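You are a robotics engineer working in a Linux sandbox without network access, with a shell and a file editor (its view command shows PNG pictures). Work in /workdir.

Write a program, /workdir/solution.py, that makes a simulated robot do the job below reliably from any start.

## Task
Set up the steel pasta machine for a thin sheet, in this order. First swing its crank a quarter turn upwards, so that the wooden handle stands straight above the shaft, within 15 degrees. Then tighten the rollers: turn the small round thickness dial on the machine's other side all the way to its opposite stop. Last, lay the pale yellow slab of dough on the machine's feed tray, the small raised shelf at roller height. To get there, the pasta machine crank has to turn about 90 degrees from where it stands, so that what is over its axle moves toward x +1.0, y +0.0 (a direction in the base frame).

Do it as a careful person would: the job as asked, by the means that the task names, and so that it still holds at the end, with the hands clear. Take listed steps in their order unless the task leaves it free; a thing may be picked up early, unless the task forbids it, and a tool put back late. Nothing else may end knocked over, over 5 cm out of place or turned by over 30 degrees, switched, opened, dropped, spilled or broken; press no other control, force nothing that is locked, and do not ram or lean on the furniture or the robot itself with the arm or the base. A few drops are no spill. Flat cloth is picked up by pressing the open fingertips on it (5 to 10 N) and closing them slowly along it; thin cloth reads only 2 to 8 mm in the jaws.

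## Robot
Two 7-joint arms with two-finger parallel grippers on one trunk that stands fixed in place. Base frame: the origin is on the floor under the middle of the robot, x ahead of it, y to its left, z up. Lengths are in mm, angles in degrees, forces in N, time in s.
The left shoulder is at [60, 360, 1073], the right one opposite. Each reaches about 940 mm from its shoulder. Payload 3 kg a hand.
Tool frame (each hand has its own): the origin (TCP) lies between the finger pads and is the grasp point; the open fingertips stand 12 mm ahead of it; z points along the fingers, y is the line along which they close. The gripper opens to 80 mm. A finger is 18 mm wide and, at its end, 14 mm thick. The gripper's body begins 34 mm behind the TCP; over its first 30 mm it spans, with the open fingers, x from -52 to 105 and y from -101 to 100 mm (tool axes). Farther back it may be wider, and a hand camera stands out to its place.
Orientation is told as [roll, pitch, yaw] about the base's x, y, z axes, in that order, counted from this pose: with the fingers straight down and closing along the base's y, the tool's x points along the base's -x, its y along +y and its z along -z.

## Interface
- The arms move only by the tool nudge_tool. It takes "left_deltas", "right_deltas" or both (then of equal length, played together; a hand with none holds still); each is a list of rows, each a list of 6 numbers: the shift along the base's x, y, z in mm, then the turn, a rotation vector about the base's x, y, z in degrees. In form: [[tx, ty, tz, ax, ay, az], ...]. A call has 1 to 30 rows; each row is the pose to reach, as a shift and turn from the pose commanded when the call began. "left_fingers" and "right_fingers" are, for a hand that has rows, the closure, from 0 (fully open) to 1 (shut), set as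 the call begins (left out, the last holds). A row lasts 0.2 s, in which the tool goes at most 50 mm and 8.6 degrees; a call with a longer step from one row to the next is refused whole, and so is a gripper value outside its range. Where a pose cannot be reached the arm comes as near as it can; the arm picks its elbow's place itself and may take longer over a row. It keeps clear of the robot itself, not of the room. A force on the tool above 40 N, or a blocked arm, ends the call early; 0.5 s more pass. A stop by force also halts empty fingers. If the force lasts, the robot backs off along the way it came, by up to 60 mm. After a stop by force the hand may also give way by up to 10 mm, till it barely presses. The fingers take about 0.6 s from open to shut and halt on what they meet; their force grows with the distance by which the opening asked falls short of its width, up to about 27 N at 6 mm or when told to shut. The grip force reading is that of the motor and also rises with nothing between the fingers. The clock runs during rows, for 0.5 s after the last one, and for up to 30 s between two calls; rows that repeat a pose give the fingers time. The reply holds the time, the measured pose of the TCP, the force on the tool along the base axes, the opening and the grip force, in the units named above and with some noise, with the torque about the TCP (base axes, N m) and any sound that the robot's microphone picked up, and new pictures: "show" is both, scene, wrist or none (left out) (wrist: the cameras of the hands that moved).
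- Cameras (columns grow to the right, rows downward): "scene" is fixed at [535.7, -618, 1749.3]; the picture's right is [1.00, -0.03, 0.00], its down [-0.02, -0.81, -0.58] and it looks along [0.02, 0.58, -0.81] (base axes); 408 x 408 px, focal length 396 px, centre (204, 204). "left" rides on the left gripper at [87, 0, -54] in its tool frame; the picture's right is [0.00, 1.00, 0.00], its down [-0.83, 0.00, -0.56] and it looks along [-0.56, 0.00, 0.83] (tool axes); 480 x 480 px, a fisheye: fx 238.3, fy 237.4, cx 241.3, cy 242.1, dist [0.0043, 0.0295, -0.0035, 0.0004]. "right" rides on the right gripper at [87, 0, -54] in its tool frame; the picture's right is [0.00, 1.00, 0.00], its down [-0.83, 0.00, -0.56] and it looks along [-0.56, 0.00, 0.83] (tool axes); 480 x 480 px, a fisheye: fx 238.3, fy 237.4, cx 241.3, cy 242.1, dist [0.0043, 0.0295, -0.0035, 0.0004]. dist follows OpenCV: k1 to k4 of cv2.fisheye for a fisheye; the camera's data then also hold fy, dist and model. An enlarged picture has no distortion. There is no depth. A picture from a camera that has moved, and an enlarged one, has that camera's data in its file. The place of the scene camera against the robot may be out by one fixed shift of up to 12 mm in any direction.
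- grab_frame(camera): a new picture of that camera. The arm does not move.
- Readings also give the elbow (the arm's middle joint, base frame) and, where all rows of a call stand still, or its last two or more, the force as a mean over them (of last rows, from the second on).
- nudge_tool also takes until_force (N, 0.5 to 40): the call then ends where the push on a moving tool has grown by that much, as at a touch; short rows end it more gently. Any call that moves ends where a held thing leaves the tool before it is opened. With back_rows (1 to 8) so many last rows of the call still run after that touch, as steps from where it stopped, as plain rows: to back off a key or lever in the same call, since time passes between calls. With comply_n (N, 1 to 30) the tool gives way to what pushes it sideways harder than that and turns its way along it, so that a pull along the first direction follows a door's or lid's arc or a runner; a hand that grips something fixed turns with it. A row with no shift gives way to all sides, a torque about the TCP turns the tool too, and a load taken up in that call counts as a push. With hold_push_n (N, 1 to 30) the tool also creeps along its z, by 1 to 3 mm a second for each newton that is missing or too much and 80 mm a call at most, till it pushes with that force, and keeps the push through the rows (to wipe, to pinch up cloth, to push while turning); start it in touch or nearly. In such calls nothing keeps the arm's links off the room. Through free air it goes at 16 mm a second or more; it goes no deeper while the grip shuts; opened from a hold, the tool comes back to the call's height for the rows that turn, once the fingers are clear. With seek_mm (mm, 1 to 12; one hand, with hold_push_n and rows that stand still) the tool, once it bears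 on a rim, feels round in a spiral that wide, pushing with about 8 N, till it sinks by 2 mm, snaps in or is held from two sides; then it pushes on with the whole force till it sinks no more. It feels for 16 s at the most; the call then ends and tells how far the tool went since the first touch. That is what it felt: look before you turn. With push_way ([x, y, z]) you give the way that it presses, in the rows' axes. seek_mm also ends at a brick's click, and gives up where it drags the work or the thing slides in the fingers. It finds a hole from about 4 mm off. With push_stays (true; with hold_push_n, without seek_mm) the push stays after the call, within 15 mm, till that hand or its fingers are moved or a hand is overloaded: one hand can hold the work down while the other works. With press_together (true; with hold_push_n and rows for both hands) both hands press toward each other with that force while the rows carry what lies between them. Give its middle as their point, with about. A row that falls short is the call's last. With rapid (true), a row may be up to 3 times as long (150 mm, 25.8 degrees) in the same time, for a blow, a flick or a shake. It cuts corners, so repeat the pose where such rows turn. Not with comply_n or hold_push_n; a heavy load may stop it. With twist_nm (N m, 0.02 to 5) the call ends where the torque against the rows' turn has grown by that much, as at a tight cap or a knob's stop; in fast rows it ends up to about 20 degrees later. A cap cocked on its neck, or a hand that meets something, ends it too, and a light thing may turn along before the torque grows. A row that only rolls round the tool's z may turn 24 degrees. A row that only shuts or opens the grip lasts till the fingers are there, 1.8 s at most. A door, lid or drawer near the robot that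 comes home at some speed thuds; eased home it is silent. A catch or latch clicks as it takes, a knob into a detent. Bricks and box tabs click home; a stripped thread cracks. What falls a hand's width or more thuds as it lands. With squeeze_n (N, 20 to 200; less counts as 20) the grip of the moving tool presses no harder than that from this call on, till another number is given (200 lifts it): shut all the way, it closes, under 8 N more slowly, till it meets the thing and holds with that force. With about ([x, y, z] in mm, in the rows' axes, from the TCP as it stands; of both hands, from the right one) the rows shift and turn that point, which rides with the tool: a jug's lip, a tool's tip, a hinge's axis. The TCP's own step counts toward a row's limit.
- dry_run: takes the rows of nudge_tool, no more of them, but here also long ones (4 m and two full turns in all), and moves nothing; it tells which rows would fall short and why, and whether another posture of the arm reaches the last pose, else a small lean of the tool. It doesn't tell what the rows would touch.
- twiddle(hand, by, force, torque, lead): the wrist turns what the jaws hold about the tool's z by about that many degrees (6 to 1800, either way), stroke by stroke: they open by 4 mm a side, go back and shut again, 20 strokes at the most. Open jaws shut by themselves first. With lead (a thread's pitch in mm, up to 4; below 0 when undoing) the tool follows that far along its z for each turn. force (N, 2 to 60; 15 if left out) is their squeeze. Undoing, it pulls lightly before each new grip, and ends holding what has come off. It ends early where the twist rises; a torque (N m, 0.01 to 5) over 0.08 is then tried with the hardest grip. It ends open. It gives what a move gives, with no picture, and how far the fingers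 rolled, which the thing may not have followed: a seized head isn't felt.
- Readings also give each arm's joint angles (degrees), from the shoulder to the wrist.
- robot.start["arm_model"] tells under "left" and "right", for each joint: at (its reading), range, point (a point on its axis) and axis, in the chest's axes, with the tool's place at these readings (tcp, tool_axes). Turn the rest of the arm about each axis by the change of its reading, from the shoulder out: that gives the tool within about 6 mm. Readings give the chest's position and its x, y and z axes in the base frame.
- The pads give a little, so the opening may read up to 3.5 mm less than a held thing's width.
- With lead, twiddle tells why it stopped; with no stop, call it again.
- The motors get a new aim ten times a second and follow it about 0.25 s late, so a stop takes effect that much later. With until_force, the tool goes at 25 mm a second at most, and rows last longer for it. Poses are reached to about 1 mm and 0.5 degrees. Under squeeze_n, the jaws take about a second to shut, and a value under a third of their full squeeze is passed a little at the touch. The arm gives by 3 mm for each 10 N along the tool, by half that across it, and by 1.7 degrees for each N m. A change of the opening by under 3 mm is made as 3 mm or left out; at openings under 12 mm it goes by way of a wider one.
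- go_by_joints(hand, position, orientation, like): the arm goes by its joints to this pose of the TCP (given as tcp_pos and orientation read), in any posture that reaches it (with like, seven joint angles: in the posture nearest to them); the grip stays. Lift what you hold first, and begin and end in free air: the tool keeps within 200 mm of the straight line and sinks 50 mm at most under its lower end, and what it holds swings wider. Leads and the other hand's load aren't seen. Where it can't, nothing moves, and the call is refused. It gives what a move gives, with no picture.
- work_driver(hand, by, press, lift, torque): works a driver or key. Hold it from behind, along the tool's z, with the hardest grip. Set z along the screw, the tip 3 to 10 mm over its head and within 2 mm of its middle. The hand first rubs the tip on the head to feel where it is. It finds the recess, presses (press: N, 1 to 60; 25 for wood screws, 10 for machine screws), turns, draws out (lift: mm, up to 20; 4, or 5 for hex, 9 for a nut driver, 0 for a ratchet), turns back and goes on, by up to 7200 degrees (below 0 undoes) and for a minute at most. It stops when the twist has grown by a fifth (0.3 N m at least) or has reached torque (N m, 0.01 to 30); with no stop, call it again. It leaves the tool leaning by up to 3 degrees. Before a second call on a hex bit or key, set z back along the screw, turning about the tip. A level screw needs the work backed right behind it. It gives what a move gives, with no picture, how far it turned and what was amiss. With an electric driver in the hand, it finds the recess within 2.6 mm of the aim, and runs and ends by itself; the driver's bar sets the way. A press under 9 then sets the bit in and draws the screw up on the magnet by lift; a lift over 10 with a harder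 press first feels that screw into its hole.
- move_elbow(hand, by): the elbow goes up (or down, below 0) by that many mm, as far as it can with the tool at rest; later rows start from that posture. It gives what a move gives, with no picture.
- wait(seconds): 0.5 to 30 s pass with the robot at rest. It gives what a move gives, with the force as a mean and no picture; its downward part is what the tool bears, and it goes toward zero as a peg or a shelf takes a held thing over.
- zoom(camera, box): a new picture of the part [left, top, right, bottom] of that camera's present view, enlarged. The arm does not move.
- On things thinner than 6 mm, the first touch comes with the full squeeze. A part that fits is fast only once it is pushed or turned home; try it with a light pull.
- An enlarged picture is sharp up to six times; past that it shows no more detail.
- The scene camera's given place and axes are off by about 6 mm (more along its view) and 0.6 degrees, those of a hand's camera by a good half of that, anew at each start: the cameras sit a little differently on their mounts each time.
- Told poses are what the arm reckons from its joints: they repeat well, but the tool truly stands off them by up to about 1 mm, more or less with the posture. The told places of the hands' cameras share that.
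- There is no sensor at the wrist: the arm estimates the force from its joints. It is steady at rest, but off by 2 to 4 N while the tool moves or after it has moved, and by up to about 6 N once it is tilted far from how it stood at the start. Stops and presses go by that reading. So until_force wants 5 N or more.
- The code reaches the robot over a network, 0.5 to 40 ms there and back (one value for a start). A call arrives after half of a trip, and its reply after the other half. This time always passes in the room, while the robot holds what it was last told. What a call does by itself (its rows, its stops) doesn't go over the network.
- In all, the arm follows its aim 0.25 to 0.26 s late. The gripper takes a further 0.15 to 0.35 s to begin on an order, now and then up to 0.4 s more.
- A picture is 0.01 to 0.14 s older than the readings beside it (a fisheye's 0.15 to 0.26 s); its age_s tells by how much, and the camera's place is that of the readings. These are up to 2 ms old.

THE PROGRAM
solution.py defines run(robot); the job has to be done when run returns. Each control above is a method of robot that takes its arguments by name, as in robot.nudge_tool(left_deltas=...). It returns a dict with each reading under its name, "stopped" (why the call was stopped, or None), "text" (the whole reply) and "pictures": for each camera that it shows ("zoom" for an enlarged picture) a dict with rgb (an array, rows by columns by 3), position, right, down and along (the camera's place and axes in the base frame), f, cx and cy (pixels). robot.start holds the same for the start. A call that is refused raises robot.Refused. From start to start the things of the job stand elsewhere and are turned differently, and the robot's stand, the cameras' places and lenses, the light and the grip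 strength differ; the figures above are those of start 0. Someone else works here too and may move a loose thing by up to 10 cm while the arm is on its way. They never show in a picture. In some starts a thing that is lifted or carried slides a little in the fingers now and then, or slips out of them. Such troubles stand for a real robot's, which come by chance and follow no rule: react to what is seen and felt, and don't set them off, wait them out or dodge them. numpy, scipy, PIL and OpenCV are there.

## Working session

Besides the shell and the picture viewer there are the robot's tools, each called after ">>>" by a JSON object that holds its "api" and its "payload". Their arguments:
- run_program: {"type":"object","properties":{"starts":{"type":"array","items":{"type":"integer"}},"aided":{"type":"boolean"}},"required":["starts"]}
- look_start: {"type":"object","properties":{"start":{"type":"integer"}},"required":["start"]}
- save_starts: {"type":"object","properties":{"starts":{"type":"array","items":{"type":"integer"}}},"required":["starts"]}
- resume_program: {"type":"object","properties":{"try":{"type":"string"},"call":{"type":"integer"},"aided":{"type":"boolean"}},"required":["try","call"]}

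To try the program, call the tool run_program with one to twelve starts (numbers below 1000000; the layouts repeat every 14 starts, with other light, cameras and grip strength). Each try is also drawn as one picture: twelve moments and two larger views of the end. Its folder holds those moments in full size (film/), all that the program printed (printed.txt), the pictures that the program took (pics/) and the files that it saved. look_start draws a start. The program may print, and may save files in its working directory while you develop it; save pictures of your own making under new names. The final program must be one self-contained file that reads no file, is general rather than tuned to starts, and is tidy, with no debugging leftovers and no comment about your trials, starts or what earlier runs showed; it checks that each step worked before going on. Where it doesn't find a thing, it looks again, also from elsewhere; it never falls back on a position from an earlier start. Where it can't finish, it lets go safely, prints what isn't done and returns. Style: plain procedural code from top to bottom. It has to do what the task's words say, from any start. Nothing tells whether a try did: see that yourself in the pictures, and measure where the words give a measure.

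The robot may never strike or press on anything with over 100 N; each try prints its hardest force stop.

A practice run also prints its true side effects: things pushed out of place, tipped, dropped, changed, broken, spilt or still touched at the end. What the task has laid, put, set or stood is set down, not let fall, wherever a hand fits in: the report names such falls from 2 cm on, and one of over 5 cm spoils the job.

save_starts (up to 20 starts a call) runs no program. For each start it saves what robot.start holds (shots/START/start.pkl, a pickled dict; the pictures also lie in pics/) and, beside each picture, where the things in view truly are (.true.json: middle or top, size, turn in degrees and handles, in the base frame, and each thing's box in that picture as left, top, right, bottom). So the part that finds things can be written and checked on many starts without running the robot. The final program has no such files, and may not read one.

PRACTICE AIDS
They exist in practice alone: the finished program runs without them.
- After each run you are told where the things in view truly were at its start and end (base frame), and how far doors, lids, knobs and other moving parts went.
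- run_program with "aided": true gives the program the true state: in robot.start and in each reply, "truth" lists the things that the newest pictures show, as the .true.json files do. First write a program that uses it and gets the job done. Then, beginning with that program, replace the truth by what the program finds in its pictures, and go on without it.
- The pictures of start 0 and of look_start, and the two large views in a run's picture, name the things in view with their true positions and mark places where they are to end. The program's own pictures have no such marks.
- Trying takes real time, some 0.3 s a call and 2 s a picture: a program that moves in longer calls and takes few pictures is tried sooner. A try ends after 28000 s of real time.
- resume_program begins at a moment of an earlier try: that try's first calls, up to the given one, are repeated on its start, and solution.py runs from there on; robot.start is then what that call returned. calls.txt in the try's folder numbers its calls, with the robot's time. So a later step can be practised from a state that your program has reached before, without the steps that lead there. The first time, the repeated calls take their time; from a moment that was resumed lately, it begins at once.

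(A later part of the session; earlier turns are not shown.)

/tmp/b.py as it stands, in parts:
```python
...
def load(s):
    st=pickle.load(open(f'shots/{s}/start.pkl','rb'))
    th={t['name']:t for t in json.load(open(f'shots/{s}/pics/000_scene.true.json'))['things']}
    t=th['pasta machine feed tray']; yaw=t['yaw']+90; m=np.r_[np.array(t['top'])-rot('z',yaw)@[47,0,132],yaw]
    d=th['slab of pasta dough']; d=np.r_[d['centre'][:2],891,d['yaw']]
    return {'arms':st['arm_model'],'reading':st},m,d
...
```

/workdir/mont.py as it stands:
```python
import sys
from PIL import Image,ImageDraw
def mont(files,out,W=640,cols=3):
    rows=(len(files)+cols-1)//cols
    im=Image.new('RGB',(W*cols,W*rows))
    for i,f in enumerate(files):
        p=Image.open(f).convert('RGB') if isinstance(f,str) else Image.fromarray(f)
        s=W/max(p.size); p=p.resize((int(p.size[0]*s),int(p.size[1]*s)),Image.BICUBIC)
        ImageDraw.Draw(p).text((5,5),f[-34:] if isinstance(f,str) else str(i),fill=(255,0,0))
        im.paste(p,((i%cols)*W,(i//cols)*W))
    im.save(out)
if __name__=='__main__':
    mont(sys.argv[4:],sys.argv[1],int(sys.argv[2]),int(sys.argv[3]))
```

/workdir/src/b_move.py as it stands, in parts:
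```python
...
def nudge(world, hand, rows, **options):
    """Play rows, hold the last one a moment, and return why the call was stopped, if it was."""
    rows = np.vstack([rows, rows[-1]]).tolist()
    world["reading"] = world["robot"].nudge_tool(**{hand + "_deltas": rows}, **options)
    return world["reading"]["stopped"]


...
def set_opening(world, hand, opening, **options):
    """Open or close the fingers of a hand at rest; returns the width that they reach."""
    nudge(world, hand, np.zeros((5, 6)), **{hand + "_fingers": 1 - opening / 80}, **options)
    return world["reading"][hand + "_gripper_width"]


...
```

>>> {"api": "run_program", "payload": {"starts": [5,1,2,3,6,9], "aided": true}}

```text
start 5: the program ran to its end; ended at 275 s after 166 calls; force stops 0; side effects: none; picture: runs/007_start5/film.png
truly, at the start (base frame, mm): pasta machine crank middle [603.0, -410.0, 980.0], turned to 90.0 degrees (shut 0.0, open 360.0); pasta machine thickness dial middle [676.0, -401.0, 980.0], turned to 180.0 degrees (shut 0.0, open 180.0); slab of pasta dough middle [342.0, -625.0, 899.0], turned 135.0 degrees; pasta machine feed tray top [690.0, -436.0, 1012.0], turned -135.0 degrees; plastic board middle [342.0, -625.0, 885.0], turned 135.0 degrees
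truly, at the end (base frame, mm): pasta machine crank middle [616.0, -423.0, 1000.0], turned to 179.6 degrees (shut 0.0, open 360.0); pasta machine thickness dial middle [677.0, -401.0, 980.0], turned to -0.0 degrees (shut 0.0, open 180.0); slab of pasta dough middle [691.0, -436.0, 1020.0], turned -150.0 degrees; pasta machine feed tray top [690.0, -435.0, 1012.0], turned -135.0 degrees; balcony door middle [649.0, 521.0, 1107.0], slid to 0.0 (shut 0.0, open 425.0); pasta machine middle [615.0, -361.0, 952.0], turned -135.0 degrees
truly, parts that move: pasta machine crank turns from 0 (shut) to 360 (open) degrees: 90 at the start, 90 to 179.6 on the way, 179.6 at the end; pasta machine thickness dial turns from 0 (shut) to 180 (open) degrees: 180 at the start, -0 to 180 on the way, -0 at the end; balcony door slides from 0 (shut) to 425 (open) mm: 0 at the start, 0 to 0 on the way, 0 at the end; bench tool unit top drawer slides from 0 (shut) to 560 (open) mm: 0 at the start, 0 to 0 on the way, 0 at the end; salad spinner crank turns from 0 (shut) to 360 (open) degrees: 0 at the start, 0 to 0 on the way, 0 at the end; salad spinner lid turns from 0 (shut) to 100 (open) degrees: -0 at the start, -0 to -0 on the way, -0 at the end; salad spinner basket turns from 0 (shut) to 360 (open) degrees: 0 at the start, 0 to 0 on the way, 0 at the end; kitchen scale tare button slides from 0 (shut) to 2 (open) mm: -0 at the start, -0 to -0 on the way, -0 at the end
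right 25 90 -10 46 2 7
crank 0.0 [ 656.8 -402.8  880.   -45. ]
crank 45.599999999999994 [ 656.8 -402.8  880.   -45. ]
crank 89.6 [ 656.8 -402.8  880.   -45. ]
right -38 270 -35 27 31 62
dial 0.0 [ 656.8 -402.8  880.   -45. ]
dial 27.099999999999994 [ 656.8 -401.8  880.   -45. ]
dial 54.7 [ 656.8 -401.8  880.   -45. ]
dial 81.9 [ 656.8 -401.8  880.   -45. ]
dial 108.9 [ 656.8 -401.8  880.   -45. ]
dial 135.7 [ 656.8 -401.8  880.   -45. ]
dial 162.9 [ 656.8 -401.8  880.   -45. ]
dial 180.0 [ 656.8 -401.8  880.   -45. ]
right 10 -45 30 4 0
Could not lay the dough on the tray: stopped in row 9 (right hand): the held thing left the tool; the commanded pose is now the measured one
right 10 -45 30 4 0

start 1: the program ran to its end; ended at 235 s after 145 calls; force stops 0; side effects: none; picture: runs/007_start1/film.png
truly, at the start (base frame, mm): pasta machine crank middle [662.0, 313.0, 980.0], turned to 90.0 degrees (shut 0.0, open 360.0); pasta machine thickness dial middle [708.0, 371.0, 980.0], turned to 180.0 degrees (shut 0.0, open 180.0); slab of pasta dough middle [630.0, -23.0, 899.0], turned 180.0 degrees; pasta machine feed tray top [742.0, 357.0, 1012.0], turned -90.0 degrees; plastic board middle [630.0, -23.0, 885.0], turned 180.0 degrees; radicchio leaf middle [630.0, 620.0, 892.0], turned -90.0 degrees; pasta machine middle [638.0, 357.0, 952.0], turned -90.0 degrees
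truly, at the end (base frame, mm): pasta machine crank middle [681.0, 313.0, 1000.0], turned to 178.8 degrees (shut 0.0, open 360.0); pasta machine thickness dial middle [709.0, 371.0, 980.0], turned to -0.0 degrees (shut 0.0, open 180.0); slab of pasta dough middle [745.0, 354.0, 1020.0], turned 92.0 degrees; pasta machine feed tray top [742.0, 357.0, 1012.0], turned -90.0 degrees; pasta machine middle [637.0, 357.0, 952.0], turned -90.0 degrees
truly, parts that move: pasta machine crank turns from 0 (shut) to 360 (open) degrees: 90 at the start, 89.9 to 178.8 on the way, 178.8 at the end; pasta machine thickness dial turns from 0 (shut) to 180 (open) degrees: 180 at the start, -0 to 180 on the way, -0 at the end; salad spinner crank turns from 0 (shut) to 360 (open) degrees: 0 at the start, 0 to 0 on the way, 0 at the end; salad spinner lid turns from 0 (shut) to 100 (open) degrees: -0 at the start, -0 to -0 on the way, -0 at the end; salad spinner basket turns from 0 (shut) to 360 (open) degrees: 0 at the start, 0 to 0 on the way, 0 at the end; bench tool unit top drawer slides from 0 (shut) to 560 (open) mm: 0 at the start, 0 to 0 on the way, 0 at the end
left 25 -90 -25 46 26 0
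crank 0.0 [695. 357. 880.   0.]
crank 44.900000000000006 [695. 356. 880.   0.]
crank 88.80000000000001 [695. 356. 880.   0.]
left -44 -90 -35 62 0 4
dial 0.0 [695. 356. 880.   0.]
dial 61.599999999999994 [695. 357. 880.   0.]
dial 124.1 [695. 357. 880.   0.]
dial 180.0 [695. 357. 880.   0.]
dial 180.0 [695. 357. 880.   0.]
left 0 0 -75 2 0
Could not lay the dough on the tray: stopped in row 5 (left hand): the held thing left the tool; the commanded pose is now the measured one
left 10 85 90 2 0

start 2: the program ran to its end; ended at 209 s after 121 calls; force stops 0; side effects: none; picture: runs/007_start2/film.png
truly, at the start (base frame, mm): pasta machine crank middle [712.0, 177.0, 980.0], turned to 90.0 degrees (shut 0.0, open 360.0); pasta machine thickness dial middle [758.0, 235.0, 980.0], turned to 180.0 degrees (shut 0.0, open 180.0); slab of pasta dough middle [680.0, -159.0, 899.0], turned 180.0 degrees; pasta machine feed tray top [792.0, 221.0, 1012.0], turned -90.0 degrees; plastic board middle [680.0, -159.0, 885.0], turned 180.0 degrees; pasta machine middle [688.0, 221.0, 952.0], turned -90.0 degrees
truly, at the end (base frame, mm): pasta machine crank middle [733.0, 178.0, 1000.0], turned to 178.7 degrees (shut 0.0, open 360.0); pasta machine thickness dial middle [760.0, 236.0, 980.0], turned to -0.0 degrees (shut 0.0, open 180.0); slab of pasta dough middle [795.0, 221.0, 1020.0], turned -105.0 degrees; pasta machine feed tray top [793.0, 222.0, 1012.0], turned -90.0 degrees
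truly, parts that move: pasta machine crank turns from 0 (shut) to 360 (open) degrees: 90 at the start, 90 to 178.7 on the way, 178.7 at the end; pasta machine thickness dial turns from 0 (shut) to 180 (open) degrees: 180 at the start, -0 to 180 on the way, -0 at the end; salad spinner crank turns from 0 (shut) to 360 (open) degrees: 0 at the start, 0 to 0 on the way, 0 at the end; salad spinner lid turns from 0 (shut) to 100 (open) degrees: -0 at the start, -0 to -0 on the way, -0 at the end; salad spinner basket turns from 0 (shut) to 360 (open) degrees: 0 at the start, 0 to 0 on the way, 0 at the end; bench tool unit top drawer slides from 0 (shut) to 560 (open) mm: 0 at the start, 0 to 0 on the way, 0 at the end
left 25 -90 -50 46 27 0
crank 0.0 [745. 221. 880.   0.]
crank 44.30000000000001 [745. 221. 880.   0.]
crank 88.69999999999999 [745. 221. 880.   0.]
left -44 -90 -35 62 0 11
dial 0.0 [745. 221. 880.   0.]
dial 61.7 [745. 221. 880.   0.]
dial 125.0 [746. 222. 880.   0.]
dial 180.0 [746. 222. 880.   0.]
dial 180.0 [746. 222. 880.   0.]
left 20 -180 -105 10 4

start 3: the program ran to its end; ended at 215 s after 121 calls; force stops 0; side effects: dough broken; picture: runs/007_start3/film.png
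truly, at the start (base frame, mm): pasta machine crank middle [662.0, 96.0, 980.0], turned to 90.0 degrees (shut 0.0, open 360.0); pasta machine thickness dial middle [707.0, 154.0, 980.0], turned to 180.0 degrees (shut 0.0, open 180.0); slab of pasta dough middle [630.0, -240.0, 899.0], turned 180.0 degrees; pasta machine feed tray top [742.0, 140.0, 1012.0], turned -90.0 degrees; pasta machine middle [638.0, 140.0, 952.0], turned -90.0 degrees; radicchio leaf middle [705.0, 526.0, 892.0], turned 30.0 degrees; radicchio leaf middle [630.0, 570.0, 892.0], turned -90.0 degrees; salad plate middle [680.0, 570.0, 889.0], turned 180.0 degrees; radicchio leaf middle [705.0, 613.0, 892.0], turned 150.0 degrees; plastic board middle [630.0, -240.0, 885.0], turned 180.0 degrees
truly, at the end (base frame, mm): pasta machine crank middle [682.0, 97.0, 1000.0], turned to 178.5 degrees (shut 0.0, open 360.0); pasta machine thickness dial middle [709.0, 155.0, 980.0], turned to 0.0 degrees (shut 0.0, open 180.0); slab of pasta dough middle [630.0, -241.0, 899.0], turned -180.0 degrees; pasta machine feed tray top [742.0, 140.0, 1012.0], turned -90.0 degrees; plastic board middle [630.0, -240.0, 885.0], turned 180.0 degrees
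truly, parts that move: pasta machine crank turns from 0 (shut) to 360 (open) degrees: 90 at the start, 90 to 178.5 on the way, 178.5 at the end; pasta machine thickness dial turns from 0 (shut) to 180 (open) degrees: 180 at the start, -0 to 180 on the way, 0 at the end; bench tool unit top drawer slides from 0 (shut) to 560 (open) mm: 0 at the start, 0 to 0 on the way, 0 at the end; salad spinner crank turns from 0 (shut) to 360 (open) degrees: 0 at the start, 0 to 0 on the way, 0 at the end; salad spinner lid turns from 0 (shut) to 100 (open) degrees: -0 at the start, -0 to -0 on the way, -0 at the end; bench tool unit middle drawer slides from 0 (shut) to 560 (open) mm: 0 at the start, 0 to 0 on the way, 0 at the end
right 25 90 -25 46 0 0
crank 0.0 [695. 140. 880.   0.]
crank 45.0 [695. 140. 880.   0.]
crank 88.5 [695. 140. 880.   0.]
left -44 -90 -35 62 0 4
dial 0.0 [695. 140. 880.   0.]
dial 61.900000000000006 [695. 140. 880.   0.]
dial 123.7 [695. 140. 880.   0.]
dial 180.0 [695. 140. 880.   0.]
dial 180.0 [695. 140. 880.   0.]
left 30 -180 -105 12 8

start 6: the program ran to its end; ended at 240 s after 137 calls; force stops 0; side effects: dough broken; picture: runs/007_start6/film.png
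truly, at the start (base frame, mm): pasta machine crank middle [762.0, -14.0, 980.0], turned to 90.0 degrees (shut 0.0, open 360.0); pasta machine thickness dial middle [807.0, 44.0, 980.0], turned to 180.0 degrees (shut 0.0, open 180.0); slab of pasta dough middle [730.0, -350.0, 899.0], turned 180.0 degrees; pasta machine feed tray top [842.0, 30.0, 1012.0], turned -90.0 degrees; pasta machine middle [738.0, 30.0, 952.0], turned -90.0 degrees; radicchio leaf middle [730.0, 370.0, 892.0], turned -90.0 degrees
truly, at the end (base frame, mm): pasta machine crank middle [782.0, -13.0, 1000.0], turned to 178.8 degrees (shut 0.0, open 360.0); pasta machine thickness dial middle [809.0, 45.0, 980.0], turned to 0.0 degrees (shut 0.0, open 180.0); slab of pasta dough middle [730.0, -350.0, 899.0], turned -180.0 degrees; pasta machine feed tray top [842.0, 30.0, 1012.0], turned -90.0 degrees; balcony door middle [191.0, 627.0, 1107.0], slid to 0.0 (shut 0.0, open 425.0)
truly, parts that move: pasta machine crank turns from 0 (shut) to 360 (open) degrees: 90 at the start, 89.8 to 178.8 on the way, 178.8 at the end; pasta machine thickness dial turns from 0 (shut) to 180 (open) degrees: 180 at the start, -0 to 180 on the way, 0 at the end; balcony door slides from 0 (shut) to 425 (open) mm: 0 at the start, 0 to 0 on the way, 0 at the end; baking chest corks drawer slides from 0 (shut) to 115 (open) mm: 0 at the start, 0 to 0 on the way, 0 at the end; salad spinner crank turns from 0 (shut) to 360 (open) degrees: 0 at the start, 0 to 0 on the way, 0 at the end; salad spinner lid turns from 0 (shut) to 100 (open) degrees: -0 at the start, -0 to -0 on the way, -0 at the end; salad spinner basket turns from 0 (shut) to 360 (open) degrees: 0 at the start, 0 to 0 on the way, 0 at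 the end; baking chest crown caps drawer slides from 0 (shut) to 115 (open) mm: -0 at the start, -0 to -0 on the way, -0 at the end
right 25 90 -40 46 1 0
crank 0.0 [795.  30. 880.   0.]
crank 44.30000000000001 [795.  29. 880.   0.]
crank 88.80000000000001 [795.  29. 880.   0.]
left -50 -90 -25 37 15 0
dial 0.0 [795.  29. 880.   0.]
dial 37.80000000000001 [795.  29. 880.   0.]
dial 75.0 [795.  30. 880.   0.]
dial 112.0 [795.  30. 880.   0.]
dial 148.9 [795.  30. 880.   0.]
dial 180.0 [795.  30. 880.   0.]
dial 180.0 [795.  30. 880.   0.]
right 30 180 210 35 24

start 9: the program ran to its end; ended at 249 s after 145 calls; force stops 0; side effects: none; picture: runs/007_start9/film.png
truly, at the start (base frame, mm): pasta machine crank middle [759.0, 186.0, 980.0], turned to 90.0 degrees (shut 0.0, open 360.0); pasta machine thickness dial middle [805.0, 244.0, 980.0], turned to 180.0 degrees (shut 0.0, open 180.0); slab of pasta dough middle [727.0, -150.0, 899.0], turned 180.0 degrees; pasta machine feed tray top [839.0, 230.0, 1012.0], turned -90.0 degrees; baking chest corks drawer middle [617.0, 747.0, 1318.0], slid to 0.0 (shut 0.0, open 115.0); plastic board middle [727.0, -150.0, 885.0], turned 180.0 degrees
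truly, at the end (base frame, mm): pasta machine crank middle [777.0, 187.0, 1000.0], turned to 176.3 degrees (shut 0.0, open 360.0); pasta machine thickness dial middle [804.0, 246.0, 980.0], turned to -0.0 degrees (shut 0.0, open 180.0); slab of pasta dough middle [838.0, 232.0, 1020.0], turned -119.0 degrees; pasta machine feed tray top [837.0, 232.0, 1012.0], turned -89.0 degrees
truly, parts that move: pasta machine crank turns from 0 (shut) to 360 (open) degrees: 90 at the start, 89.4 to 176.3 on the way, 176.3 at the end; pasta machine thickness dial turns from 0 (shut) to 180 (open) degrees: 180 at the start, -0 to 180 on the way, -0 at the end; baking chest corks drawer slides from 0 (shut) to 115 (open) mm: 0 at the start, 0 to 0 on the way, 0 at the end; bench tool unit top drawer slides from 0 (shut) to 560 (open) mm: 0 at the start, 0 to 0 on the way, 0 at the end; kitchen scale tare button slides from 0 (shut) to 2 (open) mm: -0 at the start, -0 to -0 on the way, -0 at the end; salad spinner crank turns from 0 (shut) to 360 (open) degrees: 0 at the start, 0 to 0 on the way, 0 at the end; salad spinner lid turns from 0 (shut) to 100 (open) degrees: -0 at the start, -0 to -0 on the way, -0 at the end; salad spinner basket turns from 0 (shut) to 360 (open) degrees: 0 at the start, 0 to 0 on the way, 0 at the end
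left 25 -90 -50 31 34 0
crank 0.0 [792. 230. 880.   0.]
crank 28.900000000000006 [792. 230. 880.   0.]
crank 57.80000000000001 [793. 230. 880.   0.]
crank 86.30000000000001 [793. 230. 880.   0.]
left -44 -90 -35 37 14 14
dial 0.0 [793. 230. 880.   0.]
dial 37.400000000000006 [793.  229.2 880.    1. ]
dial 74.2 [792.  230.2 880.    1. ]
dial 111.3 [791.  230.2 880.    1. ]
dial 148.6 [791.  231.2 880.    1. ]
dial 180.0 [791.  231.2 880.    1. ]
dial 180.0 [790.  231.2 880.    1. ]
left 30 -180 -119 17 8
```

```bash
cd /workdir && cat > /tmp/c.py <<'E'
import pickle,sys,numpy as np
for run in sys.argv[1:]:
    L=pickle.load(open(f'runs/{run}/log.pkl','rb'))
    idx=[i for i,(t,r) in enumerate(L) if t[:4] in('left','righ')]
    hand=L[idx[2]][0].split()[0]
    print(run)
    for t,r in L[idx[2]:]:
        d=None
        if t=='pic':
            if r['camera']!=hand: continue
            d=r['T']['slab of pasta dough']; r=r['reading']
        print(t[:8],r['t'],r[hand+'_tcp_pos'],np.round(r[hand+'_orientation']),r[hand+'_gripper_width'],r[hand+'_grip_force'],r[hand+'_ft_force'],(r.get('stopped') or '')[25:60],d and (d['centre'],d['yaw'],d['tilt']))
E
python /tmp/c.py 007_start3 007_start6 007_start1 007_start5; ls runs/007_start3/pics | tail -26 | grep png
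```

```text
007_start3
left 30  170.1 [369.8, 299.9, 1239.7] [-0.  0.  0.] 80.0 0.1 [1.8, 0.2, 1.9]  None
pic 179.9 [630.2, -240.0, 1095.4] [  -0.   30. -180.] 80.0 0.1 [1.8, 0.8, 1.6]  ([630.0, -240.0, 899.0], 180.0, 0)
pic 181.9 [630.3, -240.2, 1017.9] [ -0.  30. 180.] 80.0 0.0 [2.3, 0.5, 2.3]  ([630.0, -240.0, 899.0], 180.0, 0)
pic 183.7 [630.1, -238.9, 947.1] [   0.   30. -180.] 80.0 0.0 [1.4, 1.7, 3.7]  ([630.0, -240.0, 899.0], 180.0, 0)
pic 186.0 [629.5, -240.6, 907.3] [   0.   30. -180.] 80.0 0.1 [1.5, 0.4, 2.8]  ([630.0, -240.0, 899.0], 180.0, 0)
gripped 190.2 [629.6, -240.5, 907.8] [ -0.  30. 180.] 44.0 10.4 [1.3, 0.5, 1.5] nd): the held thing left the tool;  None
pic 193.0 [629.0, -240.8, 1095.0] [ -0.  30. 180.] 51.2 0.1 [3.0, 0.1, 3.8]  ([630.0, -241.0, 899.0], -180.0, 0)
pic 198.1 [744.0, 139.8, 1072.8] [   0.   30. -105.] 51.2 0.1 [1.1, -0.5, 0.3]  ([630.0, -241.0, 899.0], -180.0, 0)
pic 200.7 [743.3, 139.8, 1029.2] [   0.   30. -105.] 51.2 0.0 [1.3, -1.1, 0.1]  ([630.0, -241.0, 899.0], -180.0, 0)
pic 204.2 [743.8, 140.3, 1073.2] [   0.   30. -105.] 80.0 0.0 [0.3, -1.5, 0.1]  ([630.0, -241.0, 899.0], -180.0, 0)
pic 205.4 [743.2, 140.4, 1129.2] [  -0.   30. -105.] 80.0 0.0 [1.7, -1.8, 1.0]  ([630.0, -241.0, 899.0], -180.0, 0)
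pic 214.4 [370.7, 299.6, 1239.9] [-0.  0.  0.] 80.0 0.0 [2.3, -0.4, -0.1]  ([630.0, -241.0, 899.0], -180.0, 0)
007_start6
right 30 192.7 [370.3, -320.1, 1240.4] [-0.  0. -0.] 79.9 0.1 [0.5, -0.3, -1.0]  None
pic 202.2 [730.3, -350.1, 1095.1] [ -0.  30. 180.] 79.9 0.1 [0.0, 0.1, 0.9]  ([730.0, -350.0, 899.0], 180.0, 0)
pic 204.2 [730.0, -350.5, 1017.8] [   0.   30. -180.] 79.9 0.0 [0.8, -0.7, 0.8]  ([730.0, -350.0, 899.0], 180.0, 0)
pic 206.0 [729.9, -349.5, 947.1] [   0.   30. -180.] 79.9 0.0 [0.2, 0.2, 0.9]  ([730.0, -350.0, 899.0], 180.0, 0)
pic 208.3 [730.1, -349.8, 907.8] [  0.  30. 180.] 79.9 0.1 [-0.7, -1.2, 1.4]  ([730.0, -350.0, 899.0], 180.0, 0)
gripped 212.5 [730.1, -349.9, 907.7] [  0.  30. 180.] 45.7 10.8 [-0.4, -0.9, 1.7] and): the held thing left the tool; None
pic 215.2 [729.7, -350.0, 1095.6] [  0.  30. 180.] 50.8 0.0 [0.2, 0.0, -0.7]  ([730.0, -350.0, 899.0], -180.0, 0)
pic 220.3 [844.1, 29.8, 1073.2] [  -0.   30. -150.] 50.8 0.1 [-0.3, 1.4, -0.4]  ([730.0, -350.0, 899.0], -180.0, 0)
pic 222.8 [843.5, 30.2, 1028.4] [  -0.   30. -150.] 50.8 0.1 [0.5, 0.2, 0.7]  ([730.0, -350.0, 899.0], -180.0, 0)
pic 226.3 [843.5, 29.4, 1073.3] [  -0.   30. -150.] 79.9 0.1 [1.4, 0.0, -1.5]  ([730.0, -350.0, 899.0], -180.0, 0)
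pic 227.7 [841.8, 29.7, 1130.1] [   0.   30. -150.] 79.9 0.1 [0.3, 0.1, -0.6]  ([730.0, -350.0, 899.0], -180.0, 0)
pic 240.1 [370.0, -319.9, 1240.2] [ 0. -0.  0.] 79.9 0.1 [1.1, 0.4, 0.0]  ([730.0, -350.0, 899.0], -180.0, 0)
007_start1
left 0 0 162.2 [370.1, 300.5, 1239.5] [-0.  0.  0.] 79.7 0.0 [-0.7, -0.1, 0.9]  None
pic 168.5 [629.9, -22.6, 1095.2] [0. 0. 0.] 79.7 0.1 [-1.2, -0.6, 0.8]  ([630.0, -23.0, 899.0], 180.0, 0)
pic 170.5 [629.6, -23.2, 1014.5] [ 0. -0.  0.] 79.7 0.1 [0.2, -0.3, 0.8]  ([630.0, -23.0, 899.0], 180.0, 0)
pic 172.2 [630.4, -22.9, 944.8] [-0. -0. -0.] 79.7 0.0 [-1.4, 0.5, 1.0]  ([630.0, -23.0, 899.0], 180.0, 0)
pic 174.8 [629.8, -23.4, 904.4] [0. 0. 0.] 79.7 0.1 [-0.7, -0.6, -0.1]  ([630.0, -23.0, 899.0], 180.0, 0)
gripped 178.9 [629.9, -23.4, 904.7] [0. 0. 0.] 51.8 2.7 [-0.6, -0.6, 0.1]  None
pic 181.6 [629.8, -22.8, 1095.3] [0. 0. 0.] 51.8 2.5 [-1.1, 0.9, -0.8]  ([630.0, -23.0, 1090.0], 180.0, 0)
pic 197.9 [369.7, 299.4, 1239.3] [ 0.  0. -0.] 79.7 0.0 [-0.4, -0.5, 0.6]  ([721.0, 310.0, 1027.0], 85.0, 14)
left 10  197.9 [369.7, 299.4, 1239.3] [ 0.  0. -0.] 79.7 0.0 [-0.4, -0.5, 0.6]  None
pic 204.6 [720.9, 309.7, 1095.4] [-0. 10. 85.] 79.7 0.1 [-1.5, 1.0, 0.4]  ([721.0, 310.0, 1027.0], 85.0, 14)
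pic 206.0 [720.9, 309.8, 1132.9] [-0. 10. 85.] 79.7 0.0 [-0.3, -0.6, 0.0]  ([721.0, 310.0, 1027.0], 85.0, 14)
pic 207.7 [721.0, 310.1, 1063.0] [-0. 10. 85.] 79.7 0.1 [-0.1, -0.5, 0.5]  ([721.0, 310.0, 1027.0], 85.0, 14)
pic 210.3 [721.3, 309.7, 1025.7] [-0. 10. 85.] 79.7 0.0 [-0.4, 0.3, 5.7]  ([721.0, 310.0, 1027.0], 85.0, 14)
gripped 214.8 [722.1, 310.0, 1025.8] [-0. 10. 85.] 52.7 3.7 [1.4, 0.4, 6.0]  None
pic 216.3 [720.8, 309.8, 1092.4] [ 0. 10. 85.] 52.4 2.5 [-1.2, 0.6, 0.0]  ([721.0, 310.0, 1094.0], 86.0, 14)
pic 218.8 [743.9, 357.8, 1072.0] [ 0. 10. 90.] 52.4 2.8 [-0.7, 0.5, -1.0]  ([744.0, 358.0, 1073.0], 90.0, 14)
pic 221.6 [743.8, 356.3, 1026.9] [-0. 10. 90.] 52.4 2.9 [-1.3, 0.5, -0.3]  ([744.0, 356.0, 1028.0], 90.0, 14)
pic 225.1 [743.0, 357.2, 1072.0] [ 0. 10. 90.] 80.0 0.1 [-0.6, -0.1, 0.8]  ([745.0, 354.0, 1020.0], 92.0, 0)
pic 226.3 [743.1, 357.2, 1130.5] [ 0. 10. 90.] 80.0 0.0 [0.1, -0.1, -0.5]  ([745.0, 354.0, 1020.0], 92.0, 0)
pic 234.6 [370.4, 300.2, 1239.5] [-0. -0. -0.] 80.0 0.0 [-1.2, -0.2, 0.5]  ([745.0, 354.0, 1020.0], 92.0, 0)
007_start5
right 10 210.0 [369.3, -319.5, 1239.6] [-0.  0.  0.] 80.0 0.0 [0.2, 1.5, 0.3]  None
pic 215.5 [341.5, -624.8, 1095.7] [  0.  10. -45.] 80.0 0.1 [0.1, 1.5, 1.1]  ([342.0, -625.0, 899.0], 135.0, 0)
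pic 217.4 [342.6, -624.6, 1015.5] [  0.  10. -45.] 80.0 0.1 [1.2, 0.8, 1.6]  ([342.0, -625.0, 899.0], 135.0, 0)
pic 219.2 [342.2, -624.7, 946.0] [ -0.  10. -45.] 80.0 0.1 [0.5, 0.5, 0.6]  ([342.0, -625.0, 899.0], 135.0, 0)
pic 221.8 [341.6, -625.1, 905.7] [ -0.  10. -45.] 80.0 0.0 [3.5, -0.3, 1.6]  ([342.0, -625.0, 899.0], 135.0, 0)
gripped 226.5 [341.5, -625.0, 905.8] [ -0.  10. -45.] 51.2 3.2 [3.6, -0.4, 1.9]  None
pic 236.8 [370.6, -320.1, 1239.8] [ 0.  0. -0.] 80.0 0.0 [1.5, 0.0, 0.0]  ([343.0, -626.0, 899.0], 135.0, 0)
right 10 236.8 [370.6, -320.1, 1239.8] [ 0.  0. -0.] 80.0 0.0 [1.5, 0.0, 0.0]  None
pic 242.3 [342.9, -626.0, 1095.2] [  0.  10. -45.] 80.0 0.1 [2.4, 0.5, -0.4]  ([343.0, -626.0, 899.0], 135.0, 0)
pic 244.3 [343.4, -625.5, 1015.9] [  0.  10. -45.] 80.0 0.0 [2.3, 0.9, -0.3]  ([343.0, -626.0, 899.0], 135.0, 0)
pic 246.1 [342.7, -625.9, 945.8] [ -0.  10. -45.] 80.0 0.0 [1.1, 1.8, 1.0]  ([343.0, -626.0, 899.0], 135.0, 0)
pic 248.5 [343.2, -626.3, 906.4] [  0.  10. -45.] 80.0 0.0 [1.3, 0.4, -0.6]  ([343.0, -626.0, 899.0], 135.0, 0)
gripped 252.3 [343.2, -626.3, 906.5] [  0.  10. -45.] 50.2 4.5 [1.3, 0.4, -0.5] and): the held thing left the tool; None
pic 255.0 [342.8, -626.0, 1094.9] [  0.  10. -45.] 50.2 4.5 [1.6, 0.8, -0.6]  ([343.0, -626.0, 1088.0], 135.0, 0)
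pic 260.4 [691.0, -436.6, 1072.0] [-0. 10. 30.] 50.2 4.6 [1.1, 1.8, -0.2]  ([691.0, -436.0, 1065.0], -150.0, 0)
pic 263.2 [691.1, -436.6, 1027.7] [-0. 10. 30.] 50.2 4.4 [1.2, 1.0, 1.2]  ([691.0, -436.0, 1020.0], -150.0, 0)
pic 266.9 [690.7, -436.5, 1072.3] [ 0. 10. 30.] 80.0 0.0 [0.8, 1.5, 1.0]  ([691.0, -436.0, 1020.0], -150.0, 0)
pic 268.0 [692.2, -436.2, 1129.9] [-0. 10. 30.] 80.0 0.0 [0.1, 0.3, 0.2]  ([691.0, -436.0, 1020.0], -150.0, 0)
pic 275.4 [370.4, -320.8, 1240.2] [ 0. -0.  0.] 80.0 0.1 [1.9, 0.8, -0.6]  ([691.0, -436.0, 1020.0], -150.0, 0)
114_right.png
119_left.png
121_left.png
123_left.png
125_left.png
130_left.png
133_left.png
136_left.png
139_left.png
141_left.png
147_scene.png
148_left.png
149_right.png
```

```bash
cd /workdir && tail -32 runs/007_start3/calls.txt | tr '\n' ';'; python mont.py v/m1.png 480 3 runs/007_start3/pics/{119,121,123,125,130}_left.png runs/007_start3/pics/147_scene.png
```

```text
90 170.3 s grab_frame;91 172.0 s nudge_tool;92 175.9 s nudge_tool;93 179.9 s nudge_tool;94 179.9 s grab_frame;95 181.9 s nudge_tool;96 181.9 s grab_frame;97 183.7 s nudge_tool;98 183.7 s grab_frame;99 186.0 s nudge_tool;100 186.1 s grab_frame;101 188.6 s nudge_tool;102 190.2 s nudge_tool;103 193.0 s nudge_tool;104 193.0 s grab_frame;105 196.3 s nudge_tool;106 198.1 s nudge_tool;107 198.1 s grab_frame;108 200.7 s nudge_tool;109 200.7 s grab_frame;110 202.9 s nudge_tool;111 204.2 s nudge_tool;112 204.2 s grab_frame;113 205.4 s nudge_tool;114 205.4 s grab_frame;115 207.2 s nudge_tool;116 210.1 s nudge_tool;117 212.6 s nudge_tool;118 214.4 s nudge_tool;119 214.4 s grab_frame;120 214.5 s grab_frame;121 214.5 s grab_frame;
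```

View /workdir/v/m1.png

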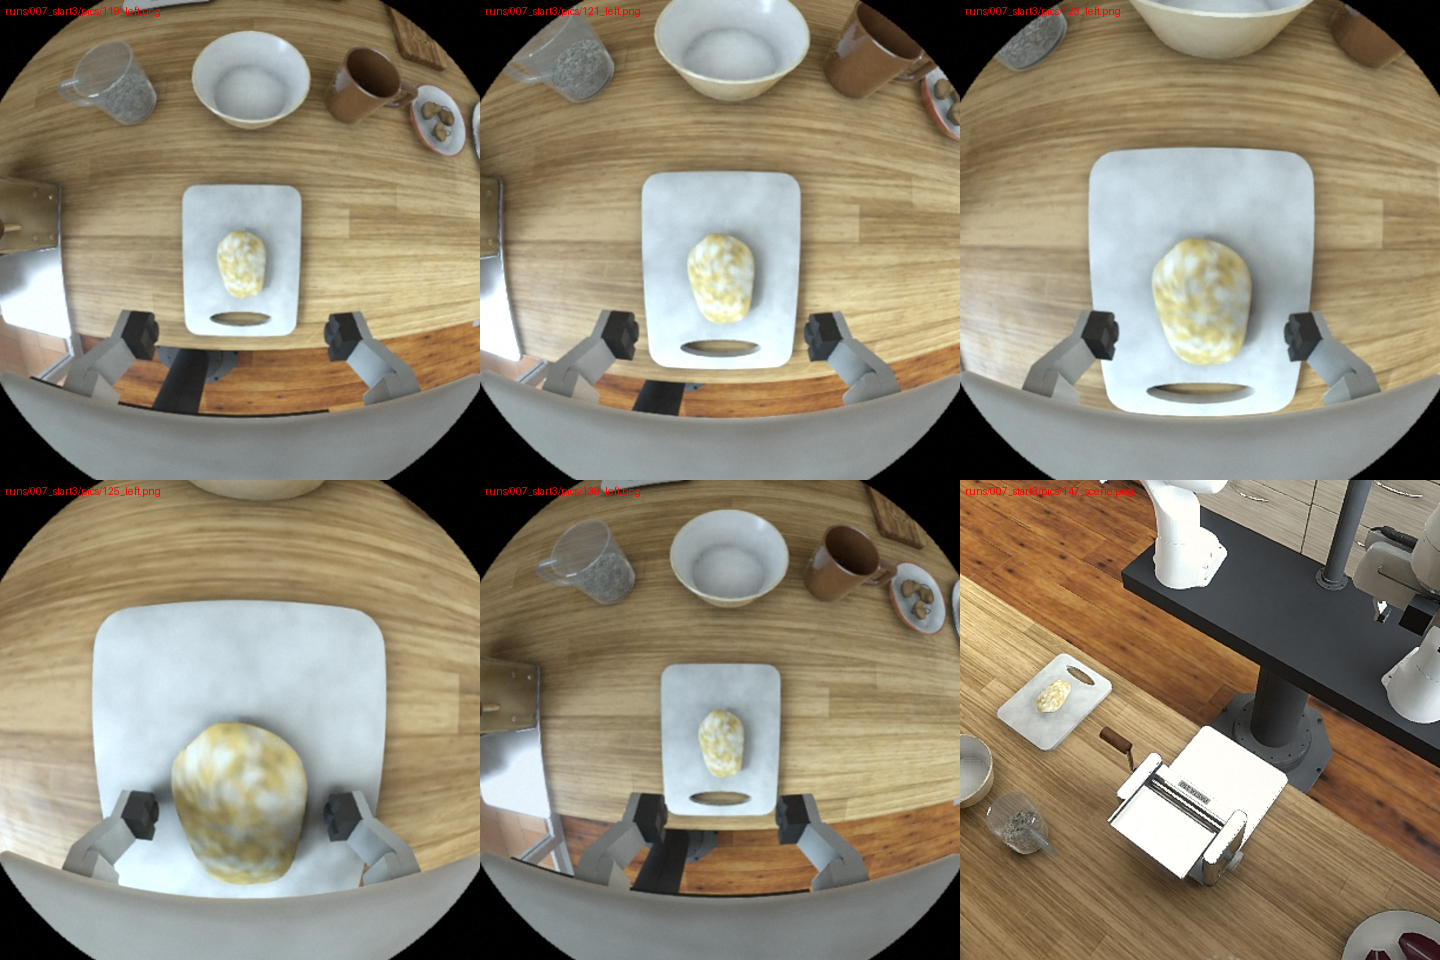

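```bash
cd /workdir && cat src/a_head.py src/b_move.py > solution.py && cat >> solution.py <<'E'
def run(robot):
    world={"robot":robot,"reading":robot.start}; h='left'
    def show(t):
        r=world['reading']; print(t,r['t'],r[h+'_gripper_width'],r[h+'_grip_force'],r[h+'_ft_force'],(r['stopped'] or '')[:50])
    for w in (64,61,58,55,52,49):
        nudge(world,h,np.zeros((1,6)),left_fingers=1-w/80,squeeze_n=20); show(w)
        for k in range(2):
            world['reading']=robot.wait(seconds=0.5); show(' ')
E
```

```text
(no output)
```

>>> {"api": "resume_program", "payload": {"try": "007_start3", "call": 100, "aided": true}}

```text
start 3: the program ran to its end; ended at 207 s after 18 calls; force stops 0; side effects: dough is still touched; picture: runs/008_start3/film.png
truly, at the start (base frame, mm): pasta machine crank middle [662.0, 96.0, 980.0], turned to 90.0 degrees (shut 0.0, open 360.0); pasta machine thickness dial middle [707.0, 154.0, 980.0], turned to 180.0 degrees (shut 0.0, open 180.0); slab of pasta dough middle [630.0, -240.0, 899.0], turned 180.0 degrees; pasta machine feed tray top [742.0, 140.0, 1012.0], turned -90.0 degrees; pasta machine middle [638.0, 140.0, 952.0], turned -90.0 degrees; radicchio leaf middle [705.0, 526.0, 892.0], turned 30.0 degrees; radicchio leaf middle [630.0, 570.0, 892.0], turned -90.0 degrees; salad plate middle [680.0, 570.0, 889.0], turned 180.0 degrees; radicchio leaf middle [705.0, 613.0, 892.0], turned 150.0 degrees; plastic board middle [630.0, -240.0, 885.0], turned 180.0 degrees
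truly, at the end (base frame, mm): pasta machine crank middle [682.0, 97.0, 1000.0], turned to 178.5 degrees (shut 0.0, open 360.0); pasta machine thickness dial middle [709.0, 155.0, 980.0], turned to 0.0 degrees (shut 0.0, open 180.0); slab of pasta dough middle [630.0, -241.0, 899.0], turned 180.0 degrees; pasta machine feed tray top [742.0, 140.0, 1012.0], turned -90.0 degrees; plastic board middle [630.0, -240.0, 885.0], turned 180.0 degrees; weighing bowl middle [862.0, -250.0, 911.0], turned 180.0 degrees; bench tool unit top drawer middle [827.0, -230.0, 724.0], slid to 0.0 (shut 0.0, open 560.0); jug of coffee beans middle [862.0, -414.0, 925.0], turned -90.0 degrees; jug of rice middle [862.0, -57.0, 930.0], turned 90.0 degrees; walnut middle [838.0, -560.0, 900.0], turned 180.0 degrees; pasta machine middle [637.0, 140.0, 952.0], turned -90.0 degrees; walnut middle [874.0, -540.0, 900.0], turned 60.0 degrees; nut dish middle [862.0, -560.0, 894.0], turned 180.0 degrees; bench tool unit middle drawer middle [818.0, -230.0, 511.0], slid to 0.0 (shut 0.0, open 560.0)
truly, parts that move: pasta machine crank turns from 0 (shut) to 360 (open) degrees: 90 at the start, 90 to 178.5 on the way, 178.5 at the end; pasta machine thickness dial turns from 0 (shut) to 180 (open) degrees: 180 at the start, -0 to 180 on the way, 0 at the end; bench tool unit top drawer slides from 0 (shut) to 560 (open) mm: 0 at the start, 0 to 0 on the way, 0 at the end; salad spinner crank turns from 0 (shut) to 360 (open) degrees: 0 at the start, 0 to 0 on the way, 0 at the end; salad spinner lid turns from 0 (shut) to 100 (open) degrees: -0 at the start, -0 to -0 on the way, -0 at the end; bench tool unit middle drawer slides from 0 (shut) to 560 (open) mm: 0 at the start, 0 to 0 on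 the way, 0 at the end
64 187.8 64.0 0.0 [1.4, 0.7, 2.9] 
  188.9 64.0 0.0 [1.4, 0.6, 2.7] 
  189.9 64.0 0.1 [1.5, 0.5, 2.8] 
61 190.8 61.2 0.1 [1.5, 0.7, 2.8] 
  191.9 61.2 0.1 [1.5, 0.5, 2.9] 
  192.9 61.2 0.1 [1.6, 0.6, 3.0] 
58 193.8 56.4 1.0 [1.8, 0.6, 3.3] 
  194.9 56.4 0.5 [1.9, 0.6, 3.4] 
  195.9 56.4 1.5 [1.9, 0.4, 3.4] 
55 197.8 55.6 1.8 [1.3, 0.4, 2.7] 
  198.8 55.2 0.6 [1.1, 0.6, 2.7] 
  199.9 55.2 0.8 [1.1, 0.5, 2.7] 
52 201.1 51.6 2.0 [1.2, 0.6, 2.7] stopped in row 2 (left hand): the held thing left 
  202.2 51.6 2.3 [1.2, 0.6, 2.9] 
  203.2 51.6 2.2 [1.4, 0.7, 2.8] 
49 204.4 48.8 4.2 [1.3, 0.6, 3.0] stopped in row 2 (left hand): the held thing left 
  205.5 48.8 3.9 [1.3, 0.7, 3.1] 
  206.5 48.8 4.3 [1.3, 0.6, 2.9]
```

```bash
cd /workdir && cat src/a_head.py src/b_move.py > solution.py && cat >> solution.py <<'E'
def run(robot):
    world={"robot":robot,"reading":robot.start}; h='left'
    for first,step,sq in ((64,3.2,20),(63,3.2,20),(62,3.2,20),(65,3.2,20),(64,4,20),(63,4,20),(62,4,20),(64,3.2,200),(63,3.2,200),(62,3.2,200)):
        out=[]
        set_opening(world,h,72)
        for w in np.arange(first,49,-step):
            nudge(world,h,np.zeros((3,6)),left_fingers=1-w/80,squeeze_n=sq)
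            r=world['reading']; out.append(f"{w:.0f}:{r[h+'_gripper_width']}/{r[h+'_grip_force']}{'*' if r['stopped'] else ''}")
        r=world['reading']=robot.wait(seconds=0.5)
        print(sq,*out,'|',r[h+'_gripper_width'],r[h+'_grip_force'])
    set_opening(world,h,72)
E
```

```text
(no output)
```

>>> {"api": "resume_program", "payload": {"try": "007_start3", "call": 100}}

```text
start 3: the program ran to its end; ended at 287 s after 68 calls; force stops 0; side effects: dough broken; picture: runs/009_start3/film.png
truly, at the start (base frame, mm): pasta machine crank middle [662.0, 96.0, 980.0], turned to 90.0 degrees (shut 0.0, open 360.0); pasta machine thickness dial middle [707.0, 154.0, 980.0], turned to 180.0 degrees (shut 0.0, open 180.0); slab of pasta dough middle [630.0, -240.0, 899.0], turned 180.0 degrees; pasta machine feed tray top [742.0, 140.0, 1012.0], turned -90.0 degrees; pasta machine middle [638.0, 140.0, 952.0], turned -90.0 degrees; radicchio leaf middle [705.0, 526.0, 892.0], turned 30.0 degrees; radicchio leaf middle [630.0, 570.0, 892.0], turned -90.0 degrees; salad plate middle [680.0, 570.0, 889.0], turned 180.0 degrees; radicchio leaf middle [705.0, 613.0, 892.0], turned 150.0 degrees; plastic board middle [630.0, -240.0, 885.0], turned 180.0 degrees
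truly, at the end (base frame, mm): pasta machine crank middle [682.0, 97.0, 1000.0], turned to 178.5 degrees (shut 0.0, open 360.0); pasta machine thickness dial middle [709.0, 155.0, 980.0], turned to 0.0 degrees (shut 0.0, open 180.0); slab of pasta dough middle [630.0, -241.0, 899.0], turned -180.0 degrees; pasta machine feed tray top [742.0, 140.0, 1012.0], turned -90.0 degrees; plastic board middle [630.0, -240.0, 885.0], turned 180.0 degrees; weighing bowl middle [862.0, -250.0, 911.0], turned 180.0 degrees; bench tool unit top drawer middle [827.0, -230.0, 724.0], slid to 0.0 (shut 0.0, open 560.0); jug of coffee beans middle [862.0, -414.0, 925.0], turned -90.0 degrees; jug of rice middle [862.0, -57.0, 930.0], turned 90.0 degrees; walnut middle [838.0, -560.0, 900.0], turned 180.0 degrees; pasta machine middle [637.0, 140.0, 952.0], turned -90.0 degrees; walnut middle [874.0, -540.0, 900.0], turned 60.0 degrees; nut dish middle [862.0, -560.0, 894.0], turned 180.0 degrees; bench tool unit middle drawer middle [818.0, -230.0, 511.0], slid to 0.0 (shut 0.0, open 560.0)
truly, parts that move: pasta machine crank turns from 0 (shut) to 360 (open) degrees: 90 at the start, 90 to 178.5 on the way, 178.5 at the end; pasta machine thickness dial turns from 0 (shut) to 180 (open) degrees: 180 at the start, 0 to 180 on the way, 0 at the end; bench tool unit top drawer slides from 0 (shut) to 560 (open) mm: 0 at the start, 0 to 0 on the way, 0 at the end; bench tool unit middle drawer slides from 0 (shut) to 560 (open) mm: 0 at the start, 0 to 0 on the way, 0 at the end
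20 64:64.0/0.0 61:60.8/0.1 58:56.8/0.6* 54:54.4/1.2* 51:50.8/2.3* | 51.2 3.5
20 63:63.2/0.0 60:60.0/0.2 57:56.0/0.9* 53:52.8/1.9* 50:50.4/3.1 | 50.4 3.3
20 62:63.6/0.1 59:58.8/0.8 56:55.2/1.3* 52:51.6/2.3 49:48.8/5.1* | 48.8 4.7
20 65:64.8/0.0 62:62.0/0.0 59:56.8/1.1 55:54.8/2.1 52:51.6/2.6* | 51.6 2.4
20 64:63.6/0.1 60:59.6/0.3 56:48.0/7.4* 52:52.4/2.5* | 52.4 1.6
20 63:64.4/0.1 59:60.4/0.1 55:55.2/1.2* 51:45.2/18.0* | 50.8 2.1
20 62:60.8/0.1 58:58.0/0.0 54:54.0/1.1 50:42.8/9.2* | 50.0 1.4
200 64:64.0/0.1 61:60.8/0.0 58:58.0/0.1 54:54.8/0.1 51:51.2/1.2* | 51.2 1.2
200 63:63.2/0.0 60:60.0/0.0 57:56.0/0.0 53:53.2/0.6 50:49.6/1.4* | 49.6 1.5
200 62:61.6/0.1 59:58.4/0.1 56:55.6/0.1 52:50.4/1.0 49:48.0/2.3 | 48.0 2.2
```

```bash
cd /workdir && cat src/a_head.py src/b_move.py > solution.py && cat >> solution.py <<'E'
import time
def run(robot):
    world={"robot":robot,"reading":robot.start}; h='left'
    r=robot.dry_run(left_deltas=[[0,0,1,0,0,0]]); print(list(r.keys()), r['text'][:200])
    f=open('o.txt','w')
    sign=1
    def order(w,sq):
        nonlocal sign
        sign=-sign
        t0=world['reading']['t']
        r=world['reading']=robot.nudge_tool(left_deltas=[[0.6*sign,0,0,0,0,0]],left_fingers=1-w/80,squeeze_n=sq)
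        o=[f"{r['t']-t0:.1f}s {r[h+'_gripper_width']}/{r[h+'_grip_force']}{'*' if r['stopped'] else ''}"]
        for k in range(10):
            time.sleep(0.1)
            q=robot.dry_run(left_deltas=[[0,0,1,0,0,0]])
            if h+'_gripper_width' not in q: break
            o.append(f"{q[h+'_gripper_width']}/{q[h+'_grip_force']}")
        r=world['reading']=robot.wait(seconds=0.5); o.append(f"| {r[h+'_gripper_width']}/{r[h+'_grip_force']}")
        print(sq,round(w,1),*o,file=f,flush=True)
    for first,step,sq in ((64,3,20),(63,3,200),(62,3,200),(80,25,200),(80,26,200),(80,27,200),(80,25,20),(80,26,20),(80,27,20),(64,4,200),(63,4,200),(62,4,200),(64,4,20),(63,4,20),(62,4,20)):
        set_opening(world,h,72)
        for w in np.arange(first,50,-step): order(w,sq)
        print(file=f)
    set_opening(world,h,72)
E
```

```text
(no output)
```

>>> {"api": "resume_program", "payload": {"try": "007_start3", "call": 100}}

```text
start 3: the program ran to its end; ended at 335 s after 161 calls; force stops 0; side effects: none; picture: runs/010_start3/film.png
truly, at the start (base frame, mm): pasta machine crank middle [662.0, 96.0, 980.0], turned to 90.0 degrees (shut 0.0, open 360.0); pasta machine thickness dial middle [707.0, 154.0, 980.0], turned to 180.0 degrees (shut 0.0, open 180.0); slab of pasta dough middle [630.0, -240.0, 899.0], turned 180.0 degrees; pasta machine feed tray top [742.0, 140.0, 1012.0], turned -90.0 degrees; pasta machine middle [638.0, 140.0, 952.0], turned -90.0 degrees; radicchio leaf middle [705.0, 526.0, 892.0], turned 30.0 degrees; radicchio leaf middle [630.0, 570.0, 892.0], turned -90.0 degrees; salad plate middle [680.0, 570.0, 889.0], turned 180.0 degrees; radicchio leaf middle [705.0, 613.0, 892.0], turned 150.0 degrees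; plastic board middle [630.0, -240.0, 885.0], turned 180.0 degrees
truly, at the end (base frame, mm): pasta machine crank middle [682.0, 97.0, 1000.0], turned to 178.5 degrees (shut 0.0, open 360.0); pasta machine thickness dial middle [709.0, 155.0, 980.0], turned to 0.0 degrees (shut 0.0, open 180.0); slab of pasta dough middle [630.0, -242.0, 899.0], turned -180.0 degrees; pasta machine feed tray top [742.0, 140.0, 1012.0], turned -90.0 degrees; plastic board middle [630.0, -240.0, 885.0], turned 180.0 degrees; weighing bowl middle [862.0, -250.0, 911.0], turned 180.0 degrees; bench tool unit top drawer middle [827.0, -230.0, 724.0], slid to 0.0 (shut 0.0, open 560.0); jug of coffee beans middle [862.0, -414.0, 925.0], turned -90.0 degrees; jug of rice middle [862.0, -57.0, 930.0], turned 90.0 degrees; walnut middle [838.0, -560.0, 900.0], turned 180.0 degrees; pasta machine middle [637.0, 140.0, 952.0], turned -90.0 degrees; walnut middle [874.0, -540.0, 900.0], turned 60.0 degrees; nut dish middle [862.0, -560.0, 894.0], turned 180.0 degrees; bench tool unit middle drawer middle [818.0, -230.0, 511.0], slid to 0.0 (shut 0.0, open 560.0)
truly, parts that move: pasta machine crank turns from 0 (shut) to 360 (open) degrees: 90 at the start, 90 to 178.5 on the way, 178.5 at the end; pasta machine thickness dial turns from 0 (shut) to 180 (open) degrees: 180 at the start, 0 to 180 on the way, 0 at the end; bench tool unit top drawer slides from 0 (shut) to 560 (open) mm: 0 at the start, 0 to 0 on the way, 0 at the end; bench tool unit middle drawer slides from 0 (shut) to 560 (open) mm: 0 at the start, 0 to 0 on the way, 0 at the end
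['stopped', 'text', 'every row is in reach', 'pictures'] every row is in reach
```

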